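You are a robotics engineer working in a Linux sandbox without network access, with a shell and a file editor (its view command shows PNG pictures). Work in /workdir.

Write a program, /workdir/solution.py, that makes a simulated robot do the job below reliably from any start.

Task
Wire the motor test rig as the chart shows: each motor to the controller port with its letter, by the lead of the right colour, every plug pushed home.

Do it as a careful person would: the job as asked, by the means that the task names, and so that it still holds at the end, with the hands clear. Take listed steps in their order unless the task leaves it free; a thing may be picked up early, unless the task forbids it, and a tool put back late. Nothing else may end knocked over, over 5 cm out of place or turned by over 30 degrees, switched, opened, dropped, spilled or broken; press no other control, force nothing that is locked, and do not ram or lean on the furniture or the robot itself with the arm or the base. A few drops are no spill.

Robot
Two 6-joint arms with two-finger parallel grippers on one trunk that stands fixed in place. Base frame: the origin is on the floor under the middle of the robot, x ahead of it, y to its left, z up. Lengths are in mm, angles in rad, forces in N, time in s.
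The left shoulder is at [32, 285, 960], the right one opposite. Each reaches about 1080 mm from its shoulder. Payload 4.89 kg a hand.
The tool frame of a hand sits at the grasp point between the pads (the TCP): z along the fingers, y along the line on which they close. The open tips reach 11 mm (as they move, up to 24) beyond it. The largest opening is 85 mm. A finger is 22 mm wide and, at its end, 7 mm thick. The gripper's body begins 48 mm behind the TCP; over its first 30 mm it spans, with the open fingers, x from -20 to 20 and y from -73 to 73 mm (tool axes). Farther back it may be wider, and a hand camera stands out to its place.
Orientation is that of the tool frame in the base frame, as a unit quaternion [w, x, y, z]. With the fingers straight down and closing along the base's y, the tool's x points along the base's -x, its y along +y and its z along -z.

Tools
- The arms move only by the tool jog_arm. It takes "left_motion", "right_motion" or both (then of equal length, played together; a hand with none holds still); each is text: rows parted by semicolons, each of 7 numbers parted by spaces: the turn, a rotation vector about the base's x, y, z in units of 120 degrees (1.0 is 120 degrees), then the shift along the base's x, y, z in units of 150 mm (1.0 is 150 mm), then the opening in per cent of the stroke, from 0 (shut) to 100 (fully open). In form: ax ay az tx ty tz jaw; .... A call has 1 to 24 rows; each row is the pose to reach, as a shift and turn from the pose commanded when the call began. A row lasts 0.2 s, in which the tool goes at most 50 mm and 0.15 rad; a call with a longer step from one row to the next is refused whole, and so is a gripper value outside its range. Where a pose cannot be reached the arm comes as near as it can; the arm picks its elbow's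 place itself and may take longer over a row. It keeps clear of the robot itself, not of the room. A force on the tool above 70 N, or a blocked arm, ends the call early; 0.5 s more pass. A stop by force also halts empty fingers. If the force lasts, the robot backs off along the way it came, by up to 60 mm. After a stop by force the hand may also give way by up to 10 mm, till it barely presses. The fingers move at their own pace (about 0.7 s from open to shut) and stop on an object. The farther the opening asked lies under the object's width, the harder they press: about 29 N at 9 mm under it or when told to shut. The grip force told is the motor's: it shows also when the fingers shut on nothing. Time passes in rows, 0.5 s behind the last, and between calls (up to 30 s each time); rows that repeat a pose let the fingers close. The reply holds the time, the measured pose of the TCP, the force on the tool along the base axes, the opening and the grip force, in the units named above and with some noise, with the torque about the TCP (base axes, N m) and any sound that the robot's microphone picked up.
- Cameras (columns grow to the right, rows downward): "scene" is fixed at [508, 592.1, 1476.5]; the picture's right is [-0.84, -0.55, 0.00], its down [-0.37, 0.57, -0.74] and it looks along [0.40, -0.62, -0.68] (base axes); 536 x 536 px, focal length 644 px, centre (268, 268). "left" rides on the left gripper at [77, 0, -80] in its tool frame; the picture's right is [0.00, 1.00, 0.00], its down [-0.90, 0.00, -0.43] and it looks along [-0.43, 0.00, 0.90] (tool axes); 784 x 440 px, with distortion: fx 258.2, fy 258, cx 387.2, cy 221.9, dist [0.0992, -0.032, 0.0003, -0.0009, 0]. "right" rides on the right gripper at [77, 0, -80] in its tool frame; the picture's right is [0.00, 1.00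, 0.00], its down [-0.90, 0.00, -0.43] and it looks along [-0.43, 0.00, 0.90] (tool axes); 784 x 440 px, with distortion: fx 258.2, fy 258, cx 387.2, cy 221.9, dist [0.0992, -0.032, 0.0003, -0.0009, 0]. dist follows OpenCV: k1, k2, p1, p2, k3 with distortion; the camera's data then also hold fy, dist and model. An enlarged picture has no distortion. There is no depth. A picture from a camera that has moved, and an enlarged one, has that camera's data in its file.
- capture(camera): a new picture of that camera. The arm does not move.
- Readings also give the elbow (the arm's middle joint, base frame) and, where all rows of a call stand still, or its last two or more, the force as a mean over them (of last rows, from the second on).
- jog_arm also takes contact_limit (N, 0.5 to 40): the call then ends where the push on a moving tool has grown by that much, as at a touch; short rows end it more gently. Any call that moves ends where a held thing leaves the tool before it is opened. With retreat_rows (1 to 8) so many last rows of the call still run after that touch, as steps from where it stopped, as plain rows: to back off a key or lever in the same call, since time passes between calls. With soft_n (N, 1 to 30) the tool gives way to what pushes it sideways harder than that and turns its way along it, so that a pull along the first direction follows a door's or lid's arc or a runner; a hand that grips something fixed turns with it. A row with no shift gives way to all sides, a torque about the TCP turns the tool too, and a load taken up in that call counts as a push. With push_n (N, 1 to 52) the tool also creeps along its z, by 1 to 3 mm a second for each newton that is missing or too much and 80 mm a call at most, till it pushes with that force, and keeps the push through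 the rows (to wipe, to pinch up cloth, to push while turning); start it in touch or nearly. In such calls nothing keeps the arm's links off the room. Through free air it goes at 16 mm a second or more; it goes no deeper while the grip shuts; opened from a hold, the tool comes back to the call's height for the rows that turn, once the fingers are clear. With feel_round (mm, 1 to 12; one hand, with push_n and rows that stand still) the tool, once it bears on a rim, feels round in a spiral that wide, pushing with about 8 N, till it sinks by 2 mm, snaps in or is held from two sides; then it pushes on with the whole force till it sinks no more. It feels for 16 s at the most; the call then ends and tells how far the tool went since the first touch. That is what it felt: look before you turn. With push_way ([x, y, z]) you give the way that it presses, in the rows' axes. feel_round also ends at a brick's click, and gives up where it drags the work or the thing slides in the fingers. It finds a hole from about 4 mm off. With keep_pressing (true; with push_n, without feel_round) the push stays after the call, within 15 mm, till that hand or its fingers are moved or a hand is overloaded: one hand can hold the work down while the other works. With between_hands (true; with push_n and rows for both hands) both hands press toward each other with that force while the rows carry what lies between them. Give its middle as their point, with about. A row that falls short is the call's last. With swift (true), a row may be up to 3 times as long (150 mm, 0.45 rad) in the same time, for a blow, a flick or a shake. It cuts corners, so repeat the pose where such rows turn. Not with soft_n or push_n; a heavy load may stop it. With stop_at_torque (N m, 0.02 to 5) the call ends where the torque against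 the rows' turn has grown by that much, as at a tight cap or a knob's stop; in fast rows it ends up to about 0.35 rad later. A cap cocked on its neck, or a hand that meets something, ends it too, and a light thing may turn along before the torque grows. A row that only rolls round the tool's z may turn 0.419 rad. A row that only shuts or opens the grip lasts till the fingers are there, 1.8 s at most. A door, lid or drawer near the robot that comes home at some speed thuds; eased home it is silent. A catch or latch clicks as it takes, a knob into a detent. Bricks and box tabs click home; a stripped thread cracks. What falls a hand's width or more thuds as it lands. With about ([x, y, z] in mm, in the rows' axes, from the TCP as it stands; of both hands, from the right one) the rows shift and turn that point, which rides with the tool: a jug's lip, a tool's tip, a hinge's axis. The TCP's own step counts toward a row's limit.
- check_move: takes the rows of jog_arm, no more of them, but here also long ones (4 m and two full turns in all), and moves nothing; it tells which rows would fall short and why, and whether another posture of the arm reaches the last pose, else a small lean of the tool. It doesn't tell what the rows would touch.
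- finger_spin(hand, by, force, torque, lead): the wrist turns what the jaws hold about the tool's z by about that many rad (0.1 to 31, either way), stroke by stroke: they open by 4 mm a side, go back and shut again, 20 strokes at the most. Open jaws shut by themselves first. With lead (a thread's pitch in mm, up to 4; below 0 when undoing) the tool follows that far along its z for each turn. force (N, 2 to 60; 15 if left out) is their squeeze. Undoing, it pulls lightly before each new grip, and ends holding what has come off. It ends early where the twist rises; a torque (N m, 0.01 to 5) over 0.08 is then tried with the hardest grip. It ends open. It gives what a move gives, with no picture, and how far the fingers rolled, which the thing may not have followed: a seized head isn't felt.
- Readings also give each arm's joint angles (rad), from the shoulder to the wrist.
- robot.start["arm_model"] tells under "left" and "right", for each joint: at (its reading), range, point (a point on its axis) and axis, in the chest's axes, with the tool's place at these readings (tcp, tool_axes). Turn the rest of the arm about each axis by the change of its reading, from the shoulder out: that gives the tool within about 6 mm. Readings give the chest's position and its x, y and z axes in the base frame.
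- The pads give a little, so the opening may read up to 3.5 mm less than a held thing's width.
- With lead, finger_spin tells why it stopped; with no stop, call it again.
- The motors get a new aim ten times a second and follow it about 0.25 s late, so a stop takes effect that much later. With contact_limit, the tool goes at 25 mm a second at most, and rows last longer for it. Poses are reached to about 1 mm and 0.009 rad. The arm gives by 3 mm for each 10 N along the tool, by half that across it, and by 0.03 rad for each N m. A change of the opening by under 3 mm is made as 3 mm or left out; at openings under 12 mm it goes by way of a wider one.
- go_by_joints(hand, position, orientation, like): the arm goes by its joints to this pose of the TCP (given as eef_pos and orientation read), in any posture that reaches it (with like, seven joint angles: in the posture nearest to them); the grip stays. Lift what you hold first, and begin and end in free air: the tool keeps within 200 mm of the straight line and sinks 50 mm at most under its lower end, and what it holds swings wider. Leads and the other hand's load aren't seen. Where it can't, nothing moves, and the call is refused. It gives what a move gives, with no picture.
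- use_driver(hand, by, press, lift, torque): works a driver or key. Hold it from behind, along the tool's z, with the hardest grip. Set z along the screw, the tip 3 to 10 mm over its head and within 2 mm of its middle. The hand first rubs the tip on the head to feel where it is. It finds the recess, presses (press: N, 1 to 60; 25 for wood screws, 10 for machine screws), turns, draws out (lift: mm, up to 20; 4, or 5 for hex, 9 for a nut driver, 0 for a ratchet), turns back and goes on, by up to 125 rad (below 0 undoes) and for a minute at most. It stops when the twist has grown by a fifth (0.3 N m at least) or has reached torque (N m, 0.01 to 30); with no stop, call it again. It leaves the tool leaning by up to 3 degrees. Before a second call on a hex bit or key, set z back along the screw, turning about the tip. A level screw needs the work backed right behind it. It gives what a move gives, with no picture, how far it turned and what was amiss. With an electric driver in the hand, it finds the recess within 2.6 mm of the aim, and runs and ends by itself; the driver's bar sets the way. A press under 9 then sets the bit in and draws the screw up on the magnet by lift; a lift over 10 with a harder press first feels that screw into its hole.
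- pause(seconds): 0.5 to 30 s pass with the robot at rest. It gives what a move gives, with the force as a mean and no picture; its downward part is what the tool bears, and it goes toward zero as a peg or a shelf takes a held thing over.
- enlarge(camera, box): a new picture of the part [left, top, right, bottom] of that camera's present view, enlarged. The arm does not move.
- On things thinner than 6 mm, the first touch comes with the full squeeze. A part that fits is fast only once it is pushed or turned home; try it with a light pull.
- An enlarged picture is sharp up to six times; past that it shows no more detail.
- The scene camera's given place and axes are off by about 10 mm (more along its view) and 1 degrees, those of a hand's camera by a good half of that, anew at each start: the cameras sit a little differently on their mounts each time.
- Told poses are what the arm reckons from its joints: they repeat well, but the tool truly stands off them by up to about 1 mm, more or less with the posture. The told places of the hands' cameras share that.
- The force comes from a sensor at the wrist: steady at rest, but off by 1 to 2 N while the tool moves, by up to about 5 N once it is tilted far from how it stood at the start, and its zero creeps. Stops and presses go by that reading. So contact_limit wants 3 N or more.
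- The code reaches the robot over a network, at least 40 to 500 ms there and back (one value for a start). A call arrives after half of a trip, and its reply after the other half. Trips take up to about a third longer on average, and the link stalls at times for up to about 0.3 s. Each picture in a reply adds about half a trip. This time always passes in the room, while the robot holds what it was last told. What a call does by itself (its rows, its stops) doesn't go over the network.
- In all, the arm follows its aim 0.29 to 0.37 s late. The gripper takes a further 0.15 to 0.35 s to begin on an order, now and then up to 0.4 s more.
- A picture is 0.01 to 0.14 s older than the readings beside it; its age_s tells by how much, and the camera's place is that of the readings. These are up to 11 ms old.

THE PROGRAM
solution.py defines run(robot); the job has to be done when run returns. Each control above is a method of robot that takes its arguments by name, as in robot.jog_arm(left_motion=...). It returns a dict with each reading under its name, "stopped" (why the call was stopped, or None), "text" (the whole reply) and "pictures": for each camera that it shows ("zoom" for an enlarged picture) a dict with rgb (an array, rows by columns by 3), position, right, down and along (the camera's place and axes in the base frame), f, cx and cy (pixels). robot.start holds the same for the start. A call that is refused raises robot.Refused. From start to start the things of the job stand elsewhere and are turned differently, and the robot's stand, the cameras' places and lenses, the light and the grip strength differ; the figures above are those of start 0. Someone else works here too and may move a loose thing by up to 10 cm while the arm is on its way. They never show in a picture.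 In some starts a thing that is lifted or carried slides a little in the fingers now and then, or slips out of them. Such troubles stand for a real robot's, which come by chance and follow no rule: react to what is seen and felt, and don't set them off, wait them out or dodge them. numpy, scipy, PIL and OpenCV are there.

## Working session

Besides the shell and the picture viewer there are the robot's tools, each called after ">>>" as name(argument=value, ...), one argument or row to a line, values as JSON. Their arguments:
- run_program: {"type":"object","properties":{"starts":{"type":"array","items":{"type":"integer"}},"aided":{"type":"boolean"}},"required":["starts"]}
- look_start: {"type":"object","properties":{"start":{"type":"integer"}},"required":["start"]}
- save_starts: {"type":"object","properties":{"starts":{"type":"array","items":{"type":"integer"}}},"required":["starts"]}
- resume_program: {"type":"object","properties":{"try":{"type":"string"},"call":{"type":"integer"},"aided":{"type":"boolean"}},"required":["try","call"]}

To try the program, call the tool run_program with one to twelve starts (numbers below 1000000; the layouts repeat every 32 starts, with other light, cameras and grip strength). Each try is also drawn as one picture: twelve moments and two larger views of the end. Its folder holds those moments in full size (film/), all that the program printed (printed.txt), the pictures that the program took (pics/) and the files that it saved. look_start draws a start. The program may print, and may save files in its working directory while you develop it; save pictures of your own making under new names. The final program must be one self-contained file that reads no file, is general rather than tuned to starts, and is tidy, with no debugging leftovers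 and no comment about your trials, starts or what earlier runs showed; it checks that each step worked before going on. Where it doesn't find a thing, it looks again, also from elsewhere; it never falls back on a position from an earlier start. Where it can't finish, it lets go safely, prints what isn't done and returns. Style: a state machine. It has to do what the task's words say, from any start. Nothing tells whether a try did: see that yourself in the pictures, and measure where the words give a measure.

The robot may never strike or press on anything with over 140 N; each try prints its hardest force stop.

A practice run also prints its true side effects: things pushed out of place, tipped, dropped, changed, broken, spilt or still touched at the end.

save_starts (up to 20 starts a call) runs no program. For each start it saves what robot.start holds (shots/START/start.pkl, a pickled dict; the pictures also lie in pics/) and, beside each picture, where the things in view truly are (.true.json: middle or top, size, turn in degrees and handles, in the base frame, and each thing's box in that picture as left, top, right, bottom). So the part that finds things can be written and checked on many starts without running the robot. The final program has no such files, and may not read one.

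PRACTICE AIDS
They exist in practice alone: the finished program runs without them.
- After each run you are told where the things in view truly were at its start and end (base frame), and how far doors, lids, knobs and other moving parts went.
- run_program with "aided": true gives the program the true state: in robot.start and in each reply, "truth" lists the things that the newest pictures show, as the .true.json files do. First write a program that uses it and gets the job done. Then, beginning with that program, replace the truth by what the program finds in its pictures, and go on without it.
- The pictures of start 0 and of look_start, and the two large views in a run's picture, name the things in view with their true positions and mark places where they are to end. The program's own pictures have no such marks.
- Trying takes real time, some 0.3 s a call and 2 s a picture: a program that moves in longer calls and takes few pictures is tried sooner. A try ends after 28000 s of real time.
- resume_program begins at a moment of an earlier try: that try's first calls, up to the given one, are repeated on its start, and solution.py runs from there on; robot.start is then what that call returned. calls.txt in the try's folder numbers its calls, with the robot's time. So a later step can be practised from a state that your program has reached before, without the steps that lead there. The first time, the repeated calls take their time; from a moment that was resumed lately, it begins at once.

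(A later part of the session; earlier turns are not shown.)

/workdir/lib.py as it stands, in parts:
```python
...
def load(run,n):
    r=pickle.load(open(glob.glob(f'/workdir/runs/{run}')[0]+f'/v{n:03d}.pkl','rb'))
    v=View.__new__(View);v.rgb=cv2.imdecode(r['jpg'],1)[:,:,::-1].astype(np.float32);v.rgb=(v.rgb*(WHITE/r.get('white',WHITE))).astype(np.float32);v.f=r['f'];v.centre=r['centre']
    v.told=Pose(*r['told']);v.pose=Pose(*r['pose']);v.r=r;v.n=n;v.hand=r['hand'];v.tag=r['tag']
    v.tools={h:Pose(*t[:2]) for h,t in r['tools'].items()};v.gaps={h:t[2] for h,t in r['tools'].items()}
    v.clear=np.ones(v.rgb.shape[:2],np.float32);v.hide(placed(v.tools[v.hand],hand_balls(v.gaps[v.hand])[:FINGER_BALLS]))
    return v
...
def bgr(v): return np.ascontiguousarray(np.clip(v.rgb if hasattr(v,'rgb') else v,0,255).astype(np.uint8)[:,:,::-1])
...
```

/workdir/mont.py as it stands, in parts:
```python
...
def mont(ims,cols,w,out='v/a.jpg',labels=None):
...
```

>>> run_program(
  starts=[42,39,45,52,63,35,43,44,55,56,58,60],
)

```text
start 42: the program ran to its end; ended at 1477 s after 652 calls; force stops 0; side effects: none; picture: runs/053_start42/film.png
truly, at the start (base frame, mm): red lead middle [679.0, -13.0, 752.0]; red plug middle [762.0, 30.0, 755.0], turned 14.0 degrees; red plug middle [772.0, -2.0, 755.0], turned 28.0 degrees; green lead middle [731.0, -73.0, 753.0]; green plug middle [831.0, -60.0, 755.0], turned 71.0 degrees; green plug middle [805.0, -137.0, 763.0], turned -80.0 degrees; blue lead middle [814.0, -113.0, 754.0]; blue plug middle [875.0, -42.0, 755.0], turned -52.0 degrees; blue plug middle [895.0, -69.0, 755.0], turned -9.0 degrees; yellow lead middle [882.0, -161.0, 754.0]; yellow plug middle [971.0, -184.0, 755.0],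 turned 67.0 degrees; yellow plug middle [960.0, -214.0, 755.0], turned 53.0 degrees; white lead middle [881.0, -237.0, 752.0]; white plug middle [967.0, -273.0, 755.0], turned -39.0 degrees; white plug middle [949.0, -301.0, 755.0], turned -26.0 degrees; motor test rig middle [786.0, 212.0, 783.0], turned -93.0 degrees
truly, at the end (base frame, mm): red lead middle [846.0, -75.0, 761.0]; red plug middle [785.0, -68.0, 756.0], turned 151.0 degrees; red plug middle [787.0, -25.0, 762.0], turned -47.0 degrees; green lead middle [753.0, 165.0, 882.0]; green plug middle [753.0, 250.0, 798.0], turned -94.0 degrees; green plug middle [803.0, 97.0, 822.0], turned -95.0 degrees; blue lead middle [761.0, 279.0, 889.0]; blue plug middle [817.0, 325.0, 822.0], turned 87.0 degrees; blue plug middle [750.0, 214.0, 798.0], turned 86.0 degrees; yellow lead middle [787.0, 119.0, 846.0]; yellow plug middle [807.0, 154.0, 822.0], turned 89.0 degrees; yellow plug middle [748.0, 178.0, 798.0], turned -95.0 degrees; white lead middle [753.0, 218.0, 883.0]; white plug middle [814.0, 268.0, 822.0], turned 88.0 degrees; white plug middle [746.0, 143.0, 798.0], turned 87.0 degrees; motor test rig middle [786.0, 212.0, 783.0], turned -94.0 degrees
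SETBACK 251 red plug_motor>push_home>settle the left arm did not get where it should
SETBACK 274 red plug_motor>push_home>settle the left arm did not get where it should
SETBACK 310 red plug_motor>push_home the red plug did not snap home
SETBACK 355 red take_first>take_hanging>grasp_plug the fingers did not close squarely on the red plug
SETBACK 380 red take_first>take_hanging>grasp_plug the fingers did not close squarely on the red plug
SETBACK 424 red take_first>take_hanging>grasp_plug the fingers did not close squarely on the red plug
SETBACK 449 red take_first>take_hanging>grasp_plug the fingers did not close squarely on the red plug
filled 8 todo [] real 3106

start 39: the program ran to its end; ended at 1195 s after 645 calls; force stops 0; side effects: mr white lead out on the floor; mr white lead in on the floor; picture: runs/053_start39/film.png
truly, at the start (base frame, mm): red lead middle [824.0, 157.0, 753.0]; red plug middle [911.0, 124.0, 755.0], turned 113.0 degrees; red plug middle [893.0, 95.0, 755.0], turned 17.0 degrees; green lead middle [864.0, -24.0, 753.0]; green plug middle [917.0, 60.0, 755.0], turned 49.0 degrees; green plug middle [960.0, -4.0, 755.0], turned -154.0 degrees; blue lead middle [941.0, -43.0, 754.0]; blue plug middle [1035.0, -62.0, 755.0], turned -104.0 degrees; blue plug middle [1014.0, -98.0, 755.0], turned -115.0 degrees; yellow lead middle [789.0, -114.0, 752.0]; yellow plug middle [879.0, -119.0, 755.0], turned -23.0 degrees; yellow plug middle [879.0, -135.0, 755.0], turned -15.0 degrees; white lead middle [822.0, -165.0, 752.0]; white plug middle [915.0, -172.0, 755.0], turned -26.0 degrees; white plug middle [906.0, -205.0, 755.0], turned -8.0 degrees
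truly, at the end (base frame, mm): red lead middle [862.0, 481.0, 884.0]; red plug middle [921.0, 458.0, 822.0], turned 86.0 degrees; red plug middle [866.0, 534.0, 798.0], turned 85.0 degrees; green lead middle [856.0, 409.0, 876.0]; green plug middle [864.0, 498.0, 798.0], turned -95.0 degrees; green plug middle [913.0, 344.0, 822.0], turned -96.0 degrees; blue lead middle [845.0, 2.0, 754.0]; blue plug middle [910.0, -8.0, 756.0], turned -43.0 degrees; blue plug middle [947.0, 21.0, 756.0], turned -177.0 degrees; yellow lead middle [866.0, 378.0, 882.0]; yellow plug middle [858.0, 426.0, 798.0], turned -93.0 degrees; yellow plug middle [917.0, 401.0, 822.0], turned -94.0 degrees; white lead middle [672.0, 446.0, 5.0]; white plug middle [708.0, 374.0, 7.0], turned -156.0 degrees; white plug middle [729.0, 394.0, 9.0], turned 159.0 degrees; motor test rig middle [897.0, 460.0, 783.0], turned -94.0 degrees
SETBACK 396 white plug_motor>offer_pose>first_of the arms have no pose for this step
SETBACK 414 white plug_motor>offer_pose>first_of the arms have no pose for this step
SETBACK 433 white plug_motor>offer_pose>first_of the arms have no pose for this step
SETBACK 491 white plug_motor>offer_pose>first_of the arms have no pose for this step
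SETBACK 511 white plug_motor>offer_pose>first_of the arms have no pose for this step
SETBACK 530 white plug_motor>offer_pose>first_of the arms have no pose for this step
SETBACK 590 white pinch_second>take_hanging>grasp_plug a move ended early: stopped in row 11 (right hand): the arm was blocked (forearm on something outside); the commanded pose is now the measured one
SETBACK 637 blue plug_motor>first_of the arms have no pose for this step
filled 6 todo ['blue'] real 2343

start 45: the program ran to its end; ended at 1029 s after 492 calls; force stops 0; side effects: none; picture: runs/053_start45/film.png
truly, at the start (base frame, mm): red lead middle [933.0, 142.0, 752.0]; red plug middle [1026.0, 148.0, 755.0], turned -6.0 degrees; red plug middle [1022.0, 114.0, 755.0], turned 8.0 degrees; green lead middle [932.0, 48.0, 752.0]; green plug middle [1021.0, 78.0, 755.0], turned 1.0 degrees; green plug middle [1026.0, 44.0, 755.0], turned 14.0 degrees; blue lead middle [798.0, -48.0, 752.0]; blue plug middle [890.0, -35.0, 755.0], turned -6.0 degrees; blue plug middle [889.0, -69.0, 755.0], turned 4.0 degrees; yellow lead middle [943.0, -106.0, 753.0]; yellow plug middle [1024.0, -61.0, 755.0], turned -162.0 degrees; yellow plug middle [1034.0, -93.0, 755.0], turned 167.0 degrees; white lead middle [848.0, -126.0, 752.0]; white plug middle [942.0, -122.0, 755.0], turned -11.0 degrees; white plug middle [937.0, -155.0, 755.0], turned 1.0 degrees; motor test rig middle [878.0, 337.0, 783.0], turned -86.0 degrees
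truly, at the end (base frame, mm): red lead middle [844.0, 346.0, 880.0]; red plug middle [902.0, 339.0, 822.0], turned 93.0 degrees; red plug middle [837.0, 406.0, 798.0], turned 94.0 degrees; green lead middle [850.0, 288.0, 883.0]; green plug middle [910.0, 226.0, 822.0], turned 92.0 degrees; green plug middle [839.0, 370.0, 798.0], turned 94.0 degrees; blue lead middle [841.0, 408.0, 884.0]; blue plug middle [894.0, 453.0, 822.0], turned 94.0 degrees; blue plug middle [842.0, 335.0, 798.0], turned 95.0 degrees; yellow lead middle [855.0, 274.0, 894.0]; yellow plug middle [845.0, 299.0, 798.0], turned -87.0 degrees; yellow plug middle [906.0, 282.0, 822.0], turned -86.0 degrees; white lead middle [842.0, 331.0, 885.0]; white plug middle [898.0, 396.0, 822.0], turned 96.0 degrees; white plug middle [847.0, 263.0, 798.0], turned 95.0 degrees; motor test rig middle [878.0, 337.0, 783.0], turned -86.0 degrees
SETBACK 402 blue let_hang>together>go a move ended early: stopped in row 7 (left hand): the held thing left the tool; the commanded pose is now the measured one
SETBACK 406 blue let_hang>together>go a move ended early: stopped in row 11 (left hand): the held thing left the tool; the commanded pose is now the measured one
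filled 10 todo [] real 2127

start 52: the program ran to its end; ended at 999 s after 486 calls; force stops 0; side effects: none; picture: runs/053_start52/film.png
truly, at the start (base frame, mm): red lead middle [784.0, 70.0, 752.0]; red plug middle [872.0, 39.0, 755.0], turned -32.0 degrees; red plug middle [855.0, 10.0, 755.0], turned -15.0 degrees; green lead middle [888.0, -19.0, 754.0]; green plug middle [941.0, 60.0, 755.0], turned 116.0 degrees; green plug middle [977.0, 19.0, 755.0], turned 128.0 degrees; blue lead middle [889.0, -60.0, 754.0]; blue plug middle [981.0, -59.0, 755.0], turned 172.0 degrees; blue plug middle [979.0, -76.0, 755.0], turned 25.0 degrees; yellow lead middle [987.0, -132.0, 752.0]; yellow plug middle [1073.0, -168.0, 755.0], turned -41.0 degrees; yellow plug middle [1055.0, -196.0, 755.0], turned -14.0 degrees; white lead middle [913.0, -238.0, 752.0]; white plug middle [1003.0, -210.0, 755.0], turned 0.0 degrees; white plug middle [1006.0, -244.0, 755.0], turned 13.0 degrees; motor test rig middle [870.0, 262.0, 783.0], turned -80.0 degrees
truly, at the end (base frame, mm): red lead middle [835.0, 279.0, 889.0]; red plug middle [894.0, 266.0, 822.0], turned 98.0 degrees; red plug middle [822.0, 326.0, 798.0], turned 99.0 degrees; green lead middle [864.0, 202.0, 844.0]; green plug middle [913.0, 153.0, 822.0], turned 98.0 degrees; green plug middle [829.0, 291.0, 798.0], turned -81.0 degrees; blue lead middle [825.0, 319.0, 883.0]; blue plug middle [834.0, 256.0, 798.0], turned -80.0 degrees; blue plug middle [875.0, 378.0, 822.0], turned -81.0 degrees; yellow lead middle [851.0, 200.0, 893.0]; yellow plug middle [903.0, 210.0, 822.0], turned 99.0 degrees; yellow plug middle [840.0, 220.0, 798.0], turned 100.0 degrees; white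 lead middle [834.0, 260.0, 882.0]; white plug middle [884.0, 322.0, 822.0], turned 101.0 degrees; white plug middle [847.0, 185.0, 798.0], turned 100.0 degrees; motor test rig middle [870.0, 262.0, 783.0], turned -80.0 degrees
filled 10 todo [] real 2030

start 63: the program ran to its end; ended at 918 s after 443 calls; force stops 0; side effects: none; picture: runs/053_start63/film.png
truly, at the start (base frame, mm): red lead middle [787.0, -84.0, 752.0]; red plug middle [875.0, -53.0, 755.0], turned 6.0 degrees; red plug middle [880.0, -87.0, 755.0], turned -5.0 degrees; green lead middle [853.0, -117.0, 752.0]; green plug middle [942.0, -85.0, 755.0], turned 16.0 degrees; green plug middle [944.0, -119.0, 755.0], turned 2.0 degrees; blue lead middle [829.0, -215.0, 752.0]; blue plug middle [915.0, -179.0, 755.0], turned 13.0 degrees; blue plug middle [922.0, -212.0, 755.0], turned 16.0 degrees; yellow lead middle [942.0, -316.0, 752.0]; yellow plug middle [1015.0, -254.0, 755.0], turned 33.0 degrees; yellow plug middle [1029.0, -287.0, 755.0], turned 57.0 degrees; white lead middle [880.0, -377.0, 755.0]; white plug middle [951.0, -316.0, 755.0], turned -152.0 degrees; white plug middle [969.0, -348.0, 755.0], turned -151.0 degrees; motor test rig middle [811.0, 171.0, 783.0], turned -80.0 degrees
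truly, at the end (base frame, mm): red lead middle [774.0, 182.0, 885.0]; red plug middle [763.0, 235.0, 798.0], turned -80.0 degrees; red plug middle [835.0, 175.0, 822.0], turned -81.0 degrees; green lead middle [803.0, 101.0, 828.0]; green plug middle [855.0, 63.0, 822.0], turned 98.0 degrees; green plug middle [769.0, 200.0, 798.0], turned -81.0 degrees; blue lead middle [762.0, 233.0, 883.0]; blue plug middle [815.0, 288.0, 823.0], turned 100.0 degrees; blue plug middle [775.0, 165.0, 798.0], turned 101.0 degrees; yellow lead middle [798.0, 110.0, 896.0]; yellow plug middle [782.0, 129.0, 798.0], turned -80.0 degrees; yellow plug middle [845.0, 119.0, 822.0], turned -80.0 degrees; white lead middle [780.0, 160.0, 885.0]; white plug middle [789.0, 94.0, 798.0], turned -79.0 degrees; white plug middle [825.0, 231.0, 822.0], turned -79.0 degrees; motor test rig middle [811.0, 171.0, 783.0], turned -80.0 degrees
filled 10 todo [] real 1730

start 35: the program ran to its end; ended at 915 s after 470 calls; force stops 0; side effects: none; picture: runs/053_start35/film.png
truly, at the start (base frame, mm): red lead middle [835.0, 6.0, 754.0]; red plug middle [927.0, 7.0, 755.0], turned -42.0 degrees; red plug middle [924.0, -9.0, 755.0], turned -179.0 degrees; green lead middle [861.0, -40.0, 753.0]; green plug middle [949.0, -69.0, 755.0], turned -113.0 degrees; green plug middle [934.0, -100.0, 755.0], turned -57.0 degrees; blue lead middle [743.0, -135.0, 752.0]; blue plug middle [836.0, -129.0, 755.0], turned -7.0 degrees; blue plug middle [832.0, -163.0, 755.0], turned -4.0 degrees; yellow lead middle [904.0, -261.0, 752.0]; yellow plug middle [985.0, -215.0, 755.0], turned 23.0 degrees; yellow plug middle [996.0, -248.0, 755.0], turned 17.0 degrees; white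 lead middle [727.0, -273.0, 752.0]; white plug middle [820.0, -261.0, 755.0], turned 1.0 degrees; white plug middle [818.0, -295.0, 755.0], turned -5.0 degrees; motor test rig middle [809.0, 187.0, 783.0], turned -85.0 degrees
truly, at the end (base frame, mm): red lead middle [780.0, 195.0, 877.0]; red plug middle [834.0, 190.0, 822.0], turned 93.0 degrees; red plug middle [768.0, 256.0, 798.0], turned 96.0 degrees; green lead middle [785.0, 142.0, 886.0]; green plug middle [843.0, 76.0, 822.0], turned 93.0 degrees; green plug middle [771.0, 220.0, 798.0], turned 94.0 degrees; blue lead middle [803.0, 238.0, 889.0]; blue plug middle [824.0, 304.0, 822.0], turned 94.0 degrees; blue plug middle [774.0, 185.0, 798.0], turned -85.0 degrees; yellow lead middle [787.0, 131.0, 895.0]; yellow plug middle [777.0, 149.0, 798.0], turned -85.0 degrees; yellow plug middle [838.0, 133.0, 822.0], turned -85.0 degrees; white lead middle [779.0, 177.0, 886.0]; white plug middle [780.0, 113.0, 798.0], turned -84.0 degrees; white plug middle [829.0, 246.0, 822.0], turned -84.0 degrees; motor test rig middle [809.0, 188.0, 783.0], turned -85.0 degrees
filled 10 todo [] real 1796

start 43: the program ran to its end; ended at 920 s after 489 calls; force stops 0; side effects: none; picture: runs/053_start43/film.png
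truly, at the start (base frame, mm): red lead middle [783.0, 78.0, 754.0]; red plug middle [870.0, 43.0, 755.0], turned -89.0 degrees; red plug middle [850.0, 14.0, 755.0], turned 147.0 degrees; green lead middle [840.0, 9.0, 753.0]; green plug middle [933.0, -14.0, 755.0], turned -82.0 degrees; green plug middle [905.0, -63.0, 758.0], turned -129.0 degrees; blue lead middle [938.0, -117.0, 752.0]; blue plug middle [1030.0, -128.0, 755.0], turned -21.0 degrees; blue plug middle [1020.0, -160.0, 755.0], turned -11.0 degrees; yellow lead middle [916.0, -51.0, 752.0]; yellow plug middle [1008.0, -37.0, 755.0], turned -8.0 degrees; yellow plug middle [1007.0, -72.0, 755.0], turned 112.0 degrees; white lead middle [818.0, -267.0, 752.0]; white plug middle [898.0, -219.0, 755.0], turned 14.0 degrees; white plug middle [910.0, -251.0, 755.0], turned 27.0 degrees; motor test rig middle [868.0, 272.0, 783.0], turned -90.0 degrees
truly, at the end (base frame, mm): red lead middle [853.0, 267.0, 866.0]; red plug middle [893.0, 273.0, 822.0], turned 90.0 degrees; red plug middle [832.0, 344.0, 798.0], turned -91.0 degrees; green lead middle [855.0, 224.0, 856.0]; green plug middle [893.0, 159.0, 822.0], turned 88.0 degrees; green plug middle [833.0, 308.0, 798.0], turned 92.0 degrees; blue lead middle [868.0, 307.0, 885.0]; blue plug middle [892.0, 387.0, 822.0], turned 92.0 degrees; blue plug middle [832.0, 272.0, 798.0], turned -89.0 degrees; yellow lead middle [843.0, 233.0, 895.0]; yellow plug middle [833.0, 236.0, 798.0], turned -90.0 degrees; yellow plug middle [893.0, 216.0, 822.0], turned -91.0 degrees; white lead middle [835.0, 283.0, 874.0]; white plug middle [892.0, 330.0, 822.0], turned 91.0 degrees; white plug middle [832.0, 200.0, 798.0], turned 90.0 degrees; motor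 test rig middle [868.0, 272.0, 783.0], turned -90.0 degrees
truly, parts that move: laptop lid turns from 0 (shut) to 115 (open) degrees: -0 at the start, -0 to -0 on the way, -0 at the end
SETBACK 67 green pinch_second>take_hanging>grasp_plug the green plug is not where it was seen
filled 10 todo [] real 1890

start 44: the program ran to its end; ended at 937 s after 478 calls; force stops 0; side effects: none; picture: runs/053_start44/film.png
truly, at the start (base frame, mm): red lead middle [850.0, 58.0, 752.0]; red plug middle [943.0, 52.0, 755.0], turned -17.0 degrees; red plug middle [934.0, 19.0, 755.0], turned 0.0 degrees; green lead middle [878.0, -13.0, 752.0]; green plug middle [971.0, -24.0, 755.0], turned -24.0 degrees; green plug middle [961.0, -54.0, 755.0], turned -16.0 degrees; blue lead middle [820.0, -72.0, 753.0]; blue plug middle [910.0, -86.0, 755.0], turned 161.0 degrees; blue plug middle [904.0, -114.0, 755.0], turned -1.0 degrees; yellow lead middle [945.0, -84.0, 752.0]; yellow plug middle [1038.0, -86.0, 755.0], turned -12.0 degrees; yellow plug middle [1032.0, -119.0, 755.0], turned -22.0 degrees; white lead middle [864.0, -259.0, 753.0]; white plug middle [944.0, -213.0, 755.0], turned -65.0 degrees; white plug middle [957.0, -244.0, 755.0], turned -131.0 degrees; motor test rig middle [830.0, 272.0, 783.0], turned -102.0 degrees
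truly, at the end (base frame, mm): red lead middle [813.0, 271.0, 865.0]; red plug middle [851.0, 267.0, 822.0], turned 78.0 degrees; red plug middle [806.0, 350.0, 798.0], turned -103.0 degrees; green lead middle [801.0, 223.0, 855.0]; green plug middle [828.0, 156.0, 822.0], turned 76.0 degrees; green plug middle [800.0, 315.0, 798.0], turned 80.0 degrees; blue lead middle [808.0, 339.0, 886.0]; blue plug middle [792.0, 280.0, 798.0], turned -101.0 degrees; blue plug middle [873.0, 379.0, 822.0], turned -101.0 degrees; yellow lead middle [796.0, 240.0, 895.0]; yellow plug middle [839.0, 212.0, 822.0], turned 77.0 degrees; yellow plug middle [785.0, 244.0, 798.0], turned 78.0 degrees; white lead middle [797.0, 275.0, 885.0]; white plug middle [777.0, 209.0, 798.0], turned -101.0 degrees; white plug middle [862.0, 323.0, 822.0], turned -100.0 degrees; motor test rig middle [827.0, 272.0, 783.0], turned -102.0 degrees
truly, parts that move: laptop lid turns from 0 (shut) to 115 (open) degrees: -0 at the start, -0 to -0 on the way, -0 at the end
filled 10 todo [] real 2054

start 55: the program ran to its end; ended at 944 s after 478 calls; force stops 0; side effects: none; picture: runs/053_start55/film.png
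truly, at the start (base frame, mm): red lead middle [860.0, 159.0, 753.0]; red plug middle [950.0, 178.0, 755.0], turned -43.0 degrees; red plug middle [951.0, 142.0, 755.0], turned -180.0 degrees; green lead middle [873.0, 119.0, 753.0]; green plug middle [965.0, 89.0, 755.0], turned -115.0 degrees; green plug middle [932.0, 47.0, 755.0], turned -100.0 degrees; blue lead middle [883.0, -30.0, 752.0]; blue plug middle [971.0, -20.0, 755.0], turned 9.0 degrees; blue plug middle [975.0, -54.0, 755.0], turned 4.0 degrees; yellow lead middle [737.0, -53.0, 752.0]; yellow plug middle [830.0, -49.0, 755.0], turned 26.0 degrees; yellow plug middle [825.0, -82.0, 755.0], turned -29.0 degrees; white lead middle [841.0, -112.0, 752.0]; white plug middle [936.0, -114.0, 755.0], turned -18.0 degrees; white plug middle [926.0, -146.0, 755.0], turned -18.0 degrees; motor test rig middle [839.0, 376.0, 783.0], turned -86.0 degrees
truly, at the end (base frame, mm): red lead middle [809.0, 379.0, 874.0]; red plug middle [864.0, 378.0, 822.0], turned 93.0 degrees; red plug middle [798.0, 445.0, 799.0], turned 94.0 degrees; green lead middle [827.0, 306.0, 830.0]; green plug middle [872.0, 265.0, 822.0], turned 92.0 degrees; green plug middle [801.0, 409.0, 798.0], turned 95.0 degrees; blue lead middle [818.0, 434.0, 892.0]; blue plug middle [855.0, 492.0, 822.0], turned 95.0 degrees; blue plug middle [803.0, 374.0, 798.0], turned 95.0 degrees; yellow lead middle [838.0, 284.0, 863.0]; yellow plug middle [868.0, 322.0, 822.0], turned 96.0 degrees; yellow plug middle [806.0, 337.0, 798.0], turned -87.0 degrees; white lead middle [824.0, 364.0, 891.0]; white plug middle [809.0, 302.0, 798.0], turned -85.0 degrees; white plug middle [859.0, 435.0, 822.0], turned -84.0 degrees; motor test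 rig middle [839.0, 376.0, 783.0], turned -86.0 degrees
truly, parts that move: laptop lid turns from 0 (shut) to 115 (open) degrees: -0 at the start, -0 to -0 on the way, -0 at the end
filled 10 todo [] real 1925

start 56: the program ran to its end; ended at 930 s after 488 calls; force stops 0; side effects: none; picture: runs/053_start56/film.png
truly, at the start (base frame, mm): red lead middle [602.0, 107.0, 752.0]; red plug middle [695.0, 109.0, 755.0], turned 16.0 degrees; red plug middle [690.0, 75.0, 755.0], turned -23.0 degrees; green lead middle [681.0, -35.0, 757.0]; green plug middle [758.0, 16.0, 755.0], turned 96.0 degrees; green plug middle [769.0, -16.0, 755.0], turned -165.0 degrees; blue lead middle [638.0, 1.0, 752.0]; blue plug middle [724.0, -34.0, 755.0], turned 104.0 degrees; blue plug middle [706.0, -62.0, 755.0], turned -27.0 degrees; yellow lead middle [828.0, -144.0, 752.0]; yellow plug middle [909.0, -100.0, 755.0], turned 25.0 degrees; yellow plug middle [923.0, -131.0, 755.0], turned 24.0 degrees; white lead middle [751.0, -200.0, 752.0]; white plug middle [841.0, -174.0, 755.0], turned 2.0 degrees; white plug middle [844.0, -207.0, 755.0], turned 14.0 degrees; motor test rig middle [721.0, 301.0, 783.0], turned -96.0 degrees
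truly, at the end (base frame, mm): red lead middle [702.0, 299.0, 858.0]; red plug middle [745.0, 299.0, 822.0], turned 83.0 degrees; red plug middle [693.0, 377.0, 798.0], turned -98.0 degrees; green lead middle [680.0, 236.0, 864.0]; green plug middle [732.0, 185.0, 822.0], turned 82.0 degrees; green plug middle [690.0, 341.0, 798.0], turned 84.0 degrees; blue lead middle [699.0, 368.0, 888.0]; blue plug middle [758.0, 412.0, 822.0], turned 85.0 degrees; blue plug middle [685.0, 305.0, 798.0], turned 84.0 degrees; yellow lead middle [706.0, 299.0, 866.0]; yellow plug middle [681.0, 269.0, 798.0], turned -98.0 degrees; yellow plug middle [739.0, 242.0, 822.0], turned -98.0 degrees; white lead middle [688.0, 311.0, 882.0]; white plug middle [677.0, 234.0, 798.0], turned -95.0 degrees; white plug middle [752.0, 355.0, 822.0], turned -96.0 degrees; motor test rig middle [721.0, 301.0, 783.0], turned -96.0 degrees
truly, parts that move: laptop lid turns from 0 (shut) to 115 (open) degrees: -0 at the start, -0 to -0 on the way, -0 at the end
filled 10 todo [] real 2119

start 58: the program ran to its end; ended at 856 s after 473 calls; force stops 0; side effects: none; picture: runs/053_start58/film.png
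truly, at the start (base frame, mm): red lead middle [779.0, 64.0, 752.0]; red plug middle [862.0, 106.0, 755.0], turned 18.0 degrees; red plug middle [872.0, 74.0, 755.0], turned 31.0 degrees; green lead middle [850.0, -3.0, 752.0]; green plug middle [928.0, 48.0, 755.0], turned 16.0 degrees; green plug middle [941.0, 17.0, 755.0], turned 29.0 degrees; blue lead middle [913.0, -127.0, 756.0]; blue plug middle [985.0, -70.0, 755.0], turned -151.0 degrees; blue plug middle [1001.0, -101.0, 755.0], turned -152.0 degrees; yellow lead middle [827.0, -96.0, 752.0]; yellow plug middle [920.0, -97.0, 755.0], turned -150.0 degrees; yellow plug middle [913.0, -130.0, 755.0], turned -8.0 degrees; white lead middle [913.0, -204.0, 753.0]; white plug middle [1000.0, -169.0, 755.0], turned -67.0 degrees; white plug middle [1007.0, -202.0, 755.0], turned -100.0 degrees; motor test rig middle [811.0, 296.0, 783.0], turned -86.0 degrees
truly, at the end (base frame, mm): red lead middle [780.0, 318.0, 889.0]; red plug middle [835.0, 298.0, 822.0], turned 94.0 degrees; red plug middle [770.0, 365.0, 798.0], turned 94.0 degrees; green lead middle [782.0, 244.0, 879.0]; green plug middle [844.0, 185.0, 822.0], turned 92.0 degrees; green plug middle [773.0, 329.0, 798.0], turned 93.0 degrees; blue lead middle [775.0, 362.0, 884.0]; blue plug middle [827.0, 412.0, 822.0], turned 95.0 degrees; blue plug middle [775.0, 294.0, 798.0], turned 95.0 degrees; yellow lead middle [790.0, 225.0, 890.0]; yellow plug middle [778.0, 258.0, 798.0], turned -86.0 degrees; yellow plug middle [840.0, 241.0, 822.0], turned -86.0 degrees; white lead middle [775.0, 296.0, 881.0]; white plug middle [781.0, 222.0, 798.0], turned -86.0 degrees; white plug middle [831.0, 355.0, 822.0], turned -84.0 degrees; motor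 test rig middle [811.0, 296.0, 783.0], turned -86.0 degrees
SETBACK 381 blue take_first>take_hanging>grasp_plug the blue plug is not where it was seen
filled 10 todo [] real 1738

start 60: the program ran to its end; ended at 937 s after 514 calls; force stops 0; side effects: none; picture: runs/053_start60/film.png
truly, at the start (base frame, mm): red lead middle [806.0, 43.0, 752.0]; red plug middle [891.0, 6.0, 755.0], turned -43.0 degrees; red plug middle [872.0, -23.0, 755.0], turned 149.0 degrees; green lead middle [722.0, -80.0, 752.0]; green plug middle [813.0, -58.0, 755.0], turned -3.0 degrees; green plug middle [815.0, -91.0, 755.0], turned 10.0 degrees; blue lead middle [844.0, -177.0, 753.0]; blue plug middle [929.0, -139.0, 755.0], turned -5.0 degrees; blue plug middle [932.0, -156.0, 755.0], turned -154.0 degrees; yellow lead middle [865.0, -206.0, 754.0]; yellow plug middle [962.0, -215.0, 755.0], turned -89.0 degrees; yellow plug middle [934.0, -272.0, 755.0], turned -148.0 degrees; white lead middle [727.0, -291.0, 752.0]; white plug middle [816.0, -261.0, 755.0], turned 2.0 degrees; white plug middle [821.0, -295.0, 755.0], turned 15.0 degrees; motor test rig middle [768.0, 200.0, 784.0], turned -93.0 degrees
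truly, at the end (base frame, mm): red lead middle [736.0, 245.0, 883.0]; red plug middle [789.0, 226.0, 822.0], turned 85.0 degrees; red plug middle [733.0, 301.0, 798.0], turned 87.0 degrees; green lead middle [734.0, 187.0, 885.0]; green plug middle [782.0, 113.0, 822.0], turned 85.0 degrees; green plug middle [731.0, 265.0, 798.0], turned 86.0 degrees; blue lead middle [738.0, 294.0, 887.0]; blue plug middle [795.0, 340.0, 822.0], turned 87.0 degrees; blue plug middle [729.0, 230.0, 798.0], turned 87.0 degrees; yellow lead middle [737.0, 152.0, 884.0]; yellow plug middle [786.0, 169.0, 822.0], turned 87.0 degrees; yellow plug middle [727.0, 193.0, 798.0], turned 87.0 degrees; white lead middle [733.0, 226.0, 887.0]; white plug middle [724.0, 158.0, 798.0], turned -92.0 degrees; white plug middle [792.0, 283.0, 822.0], turned -92.0 degrees; motor test rig middle [765.0, 228.0, 783.0], turned -93.0 degrees
filled 10 todo [] real 1879
```

```bash
cd /workdir && grep -n -A32 "pick_cord red" runs/053_start42/log.txt | head -60 | cut -c1-170; grep -E "^#(24[5-9]|25[0-2]) " runs/053_start42/moves.txt | cut -c1-200; ls runs/053_start42/peek*
```

```text
85:-- pick_cord red call 198 pic 47 t 439.6
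86-touch 5.815446675855355 lean 0.0 [  -5.67 -220.34    2.  ]
87--- dip_end red call 205 pic 48 t 452.6
88--- lift_lead red call 209 pic 48 t 462.8
89--- unhook red call 210 pic 48 t 466.4
90--- take_first red call 219 pic 52 t 483.4
91-plug fit 0.0 None
92-plug fit 1.3682931917138814 (array([0.85, 0.67]), array([-0.33,  0.01,  0.31, -0.16]))
93-plug p=[ -8.43 -36.64 -97.18] tilt=14.6 nose=[-0.03 -0.25 -0.97] wide_az=-121.2
94-close fit [0.88 0.8  0.8 ] [-0.15  0.17 -2.11] [5.1  7.99 1.24]
95-gap 15.2
96--- let_hang red call 233 pic 56 t 512.0
97--- pinch_second red call 236 pic 56 t 520.3
98-plug fit 1.495044841172828 (array([0.76, 0.84]), array([ 0.05, -0.2 ,  0.16,  0.19]))
99-plug p=[15.14 -8.94 25.96] tilt=18.1 nose=[ 0.18 -0.25 -0.95] wide_az=-42.6
100-close fit [0.74 0.82 0.66] [ 0.07  0.08 -0.22] [ 0.27 -0.14 -0.3 ]
101-gap 14.7
102--- plug_motor red call 247 pic 59 t 547.1
103-rig [-0.06 -0.34  0.  ] 0.08177084008259713 [2 3 4 7 8]
104-SETBACK red ['plug_motor', 'push_home', 'settle', 'move', 'go', 'check_arrival'] the left arm did not get where it should
105--- recover red call 252 pic 60 t 557.4
106--- let_hang red call 257 pic 60 t 569.4
107--- pinch_second red call 258 pic 60 t 574.4
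108-plug fit 1.381746717482533 (array([0.74, 0.82]), array([ 0.03, -0.15,  0.15,  0.14]))
109-plug p=[13.43 -7.23 27.5 ] tilt=17.9 nose=[ 0.2  -0.24 -0.95] wide_az=-43.5
110-close fit [0.75 0.8  0.65] [ 0.06  0.02 -0.05] [ 0.17 -0.17 -0.22]
111-gap 14.7
112--- plug_motor red call 270 pic 63 t 600.0
113-rig [-0.01 -0.12  0.  ] 0.061468187827214825 [2 3 4 7 8]
114-SETBACK red ['plug_motor', 'push_home', 'settle', 'move', 'go', 'check_arrival'] the left arm did not get where it should
115--- recover red call 275 pic 64 t 610.3
116--- let_hang red call 280 pic 64 t 622.1
117--- pinch_second red call 281 pic 64 t 627.1
--
137:-- pick_cord red call 325 pic 70 t 724.1
138-touch 2.7154466758553326 lean 0.0 [  95.58 -305.1     2.  ]
139--- lift_lead red call 333 pic 71 t 742.0
140--- unhook red call 334 pic 71 t 745.8
141-  aloft blue 314 31 0 0
142--- take_first red call 338 pic 73 t 754.8
143-plug fit 0.9551258273655733 (array([0.6 , 0.44]), array([ 0.06,  0.01, -0.07, -0.05]))
144-plug fit 1.239921051775375 (array([0.6 , 0.56]), array([ 0.17, -0.64,  0.05,  0.67]))
145-plug p=[ 16.92 -26.43   6.68] tilt=56.5 nose=[ 0.59 -0.59 -0.55] wide_az=-13.5
146-close fit [0.57 0.69 0.33] [-0.52 -0.49  0.37] [ 0.03 -0.36 -1.79]
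147-gap 0.0
148-SETBACK red ['take_first', 'take_hanging', 'grasp_plug'] the fingers did not close squarely on the red plug
149--- recover red call 356 pic 77 t 791.4
150--- lift_lead red call 358 pic 77 t 797.1
151--- unhook red call 359 pic 77 t 798.4
152-  aloft blue 302 27 0 0
153--- take_first red call 363 pic 79 t 806.3
154-plug fit 0.99021778168123 (array([0.6 , 0.45]), array([ 0.04, -0.13, -0.15,  0.07]))
155-plug fit 1.292203652881019 (array([0.63, 0.62]), array([ 0.03, -0.58,  0.19,  0.57]))
156-plug p=[ 16.99 -26.62   7.79] tilt=57.9 nose=[ 0.56 -0.64 -0.53] wide_az=-12.4
157-close fit [0.63 0.59 0.41] [ 0.13 -0.09 -0.11] [-1.44  0.57  0.56]
158-gap 10.4
159-SETBACK red ['take_first', 'take_hanging', 'grasp_plug'] the fingers did not close squarely on the red plug
160--- recover red call 381 pic 83 t 842.5
161-lay [  52.8  -457.53  286.25] [ 113.95 -209.97   31.25] 21.386818
162--- choose_lead red call 391 pic 83 t 874.3
#246 544.9 rt1002 go<move<settle<grasp_plug right 8 [748.1 -54.5 980.6] [747.8 -54.6 980.6] F [-0.7  2.5 -2. ] gap 34.7   
#247 547.1 rt1007 jaws<grasp_plug<take_hanging<pinch_second right 3 [748.1 -54.5 980.6] [747.8 -54.6 980.6] F [-0.4  2.5 -2. ] gap 14.7   
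#248 551.9 rt1020 go<together<plug_motor<steps left 18 [810.5 218.5 974.3] [809.6 218.9 974.6] F [-2.3 -0.6  1.5] gap 3.2   
#248 551.9 rt1020 go<together<plug_motor<steps right 18 [670.3  92.3 902.7] [670.3  92.5 902.4] F [-0.5  0.5  0.2] gap 14.7   
#250 555.5 rt1031 go<together<plug_motor<steps left 9 [810.4 218.2 869.3] [810.8 219.4 874.2] F [-2.8  0.8 10.8] gap 3.2   
#250 555.5 rt1031 go<together<plug_motor<steps right 9 [670.4  91.9 852.7] [670.   92.2 852.7] F [-0.5  0.5  0.5] gap 14.7   
#251 557.4 rt1037 go<move<settle<push_home left 4 [810.4 218.2 854.3] [812.6 221.5 868.3] F [-0.7  3.3 29.2] gap 3.2   
runs/053_start42/peek_114_plug_port.jpg
runs/053_start42/peek_196_plug_port.jpg
runs/053_start42/peek_207_dip.jpg
runs/053_start42/peek_209_dip.jpg
runs/053_start42/peek_252_fail.jpg
runs/053_start42/peek_275_fail.jpg
runs/053_start42/peek_311_fail.jpg
runs/053_start42/peek_356_fail.jpg
runs/053_start42/peek_381_fail.jpg
runs/053_start42/peek_425_fail.jpg
runs/053_start42/peek_450_fail.jpg
runs/053_start42/peek_547_plug_port.jpg
runs/053_start42/peek_644_plug_port.jpg
runs/053_start42/peek_645_return_rig.jpg
```

```bash
cd /workdir && grep -E "^#(20[3-9]|23[0-9]|24[0-4]) " runs/053_start42/moves.txt | cut -c1-220 | sed 's/ rt[0-9]* / /'; grep -E "^#(39[7-9]|40[0-9]) " runs/053_start45/moves.txt | cut -c1-250| sed 's/ rt[0-9]* / /'; python3 - <<'EOF'
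exec(open('lib.py').read())
d='runs/053_start42/'
ims=[cv2.imread(d+f) for f in ('peek_207_dip.jpg','peek_209_dip.jpg','peek_252_fail.jpg')]+[bgr(load('053_start42',n)) for n in (47,55,59)]
mont(ims,3,480)
EOF
```

```text
#203 448.6 go<move<grip_cord<pick_cord right 1 [729.7  -2.6 778.3] [729.6  -2.6 777.8] F [ 0.4 -0.2  0.5] gap 15.7   
#204 450.7 jaws<grip_cord<pick_cord<steps right 3 [729.7  -2.6 778.3] [729.6  -2.6 777.7] F [ 0.3  0.  -0.4] gap 1.3   
#205 452.6 go<move<pick_cord<steps right 4 [729.7  -2.6 823.3] [729.7  -2.4 823.2] F [ 0.1 -0.1 -0.8] gap 1.3   
#206 458.3 go<move<travel<dip_end right 23 [ 765.1 -100.   878.1] [ 764.7 -100.   878.1] F [-1.   0.6  0. ] gap 1.3   
#208 462.8 go<move<dip_end<steps right 14 [ 765.1 -100.   988.1] [ 764.6 -100.   987.7] F [-1.   0.7 -0.2] gap 1.3   
#231 508.0 go<move<settle<grasp_plug left 8 [764.9 -69.6 845.5] [763.8 -69.9 845.5] F [-0.7  1.   0.6] gap 34.7   
#232 509.7 go<move<settle<grasp_plug left 3 [766.  -69.3 845.5] [765.5 -68.6 845.5] F [-1.1  0.5  0.2] gap 34.7   
#233 512.0 jaws<grasp_plug<take_hanging<take_first left 3 [766.  -69.3 845.5] [765.5 -68.7 845.5] F [-1.1  0.4  0.3] gap 15.2   
#234 516.3 go<together<let_hang<steps left 16 [ 785.2  -48.  1196.2] [ 784.7  -47.8 1196.4] F [-2.4  0.5  0.2] gap 3.2   
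#234 516.3 go<together<let_hang<steps right 16 [ 740.2 -168.  1066.2] [ 740.3 -168.1 1065.7] F [-0.5  2.1 -1.1] gap 1.3   
#235 518.6 jaws<let_hang<steps<run right 3 [ 740.2 -168.  1066.2] [ 740.3 -168.1 1065.7] F [-0.2  1.9 -1.1] gap 44.8   
#236 520.3 go<move<let_hang<steps right 3 [ 710.2 -238.  1096.2] [ 709.7 -237.9 1095.3] F [ 0.5  1.6 -0.9] gap 44.8   
#237 522.4 go<move<take_hanging<pinch_second left 5 [ 785.2  -48.  1203.2] [ 784.5  -47.7 1203.4] F [-2.1  0.2  0.6] gap 3.2   
#238 524.5 go<move<take_hanging<pinch_second left 5 [ 785.2  -48.  1210.2] [ 784.6  -47.5 1210.3] F [-1.8  0.5  0.5] gap 3.2   
#239 530.4 go<move<travel<look_from right 24 [ 665.3 -124.6 1133.1] [ 665.7 -124.7 1132.8] F [-0.4  0.2 -0.3] gap 60.0   
#241 534.1 go<move<travel<look_from right 10 [ 590.5    8.6 1192.5] [ 589.9    8.5 1192.1] F [ 0.9  1.7 -1.5] gap 60.0   
#242 536.2 go<move<travel<look_from right 5 [ 626.3   -1.  1133.1] [ 625.8   -1.1 1132.7] F [ 0.3  1.8 -1.3] gap 60.0   
#244 541.4 go<move<travel<grasp_plug right 14 [712.5 -87.4 993.5] [712.4 -87.4 992.7] F [-0.7  3.  -1.2] gap 34.7   
#397 832.2 go<move<travel<grasp_plug left 6 [837.8 -66.9 967.9] [837.7 -67.  967.9] F [-0.9  2.4 -0.4] gap 34.8   
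#399 835.3 go<move<settle<grasp_plug left 8 [864.7 -84.  929.8] [864.2 -84.2 930.2] F [-1.5  2.6 -0.1] gap 34.8   
#400 836.8 go<move<settle<grasp_plug left 3 [865.2 -83.7 929.5] [865.  -83.6 930. ] F [-1.2  2.3  0.1] gap 34.8   
#401 838.7 jaws<grasp_plug<take_hanging<take_first left 3 [865.2 -83.7 929.5] [865.  -83.5 930. ] F [-1.   2.7  0.1] gap 14.8   
#402 840.9 go<together<let_hang<steps left 9 [ 830.9  -28.2 1063.4] [ 840.4  -44.9 1022.4] F [ 0.   3.5 -1.7] gap 1.6  stopped in row 7 (left hand): the held thing left the tool; the commanded pose is now the measured one ['stopped in row 7 (l
#402 840.9 go<together<let_hang<steps right 9 [ 804.1 -151.3 1090.3] [ 820.1 -138.6 1098.3] F [-0.8  1.1  0.5] gap 2.8  stopped in row 7 (left hand): the held thing left the tool; the commanded pose is now the measured one ['stopped in row 7 (
#405 844.6 feel<recover<steps<run left 5 [ 840.7  -44.9 1044.2] [ 840.8  -45.  1045.1] F [ 0.2  3.4 -1.6] gap 1.6 {'contact_limit': 10.0}  
#406 847.7 go<together<let_hang<steps left 11 [ 876.6   27.4 1197.4] [ 876.5   28.2 1197.2] F [ 1.8  5.2 -1.7] gap 0.0  stopped in row 11 (left hand): the held thing left the tool; the commanded pose is now the measured one ['stopped in row 11
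#406 847.7 go<together<let_hang<steps right 11 [ 831.6  -92.6 1067.4] [ 831.8  -92.  1066.9] F [-0.5  0.7  0.3] gap 2.8  stopped in row 11 (left hand): the held thing left the tool; the commanded pose is now the measured one ['stopped in row 1
#409 851.5 jaws<release<withdraw<recover left 3 [ 876.5   28.1 1197.2] [ 876.5   28.2 1197.2] F [ 1.7  5.4 -1.9] gap 14.0   
```

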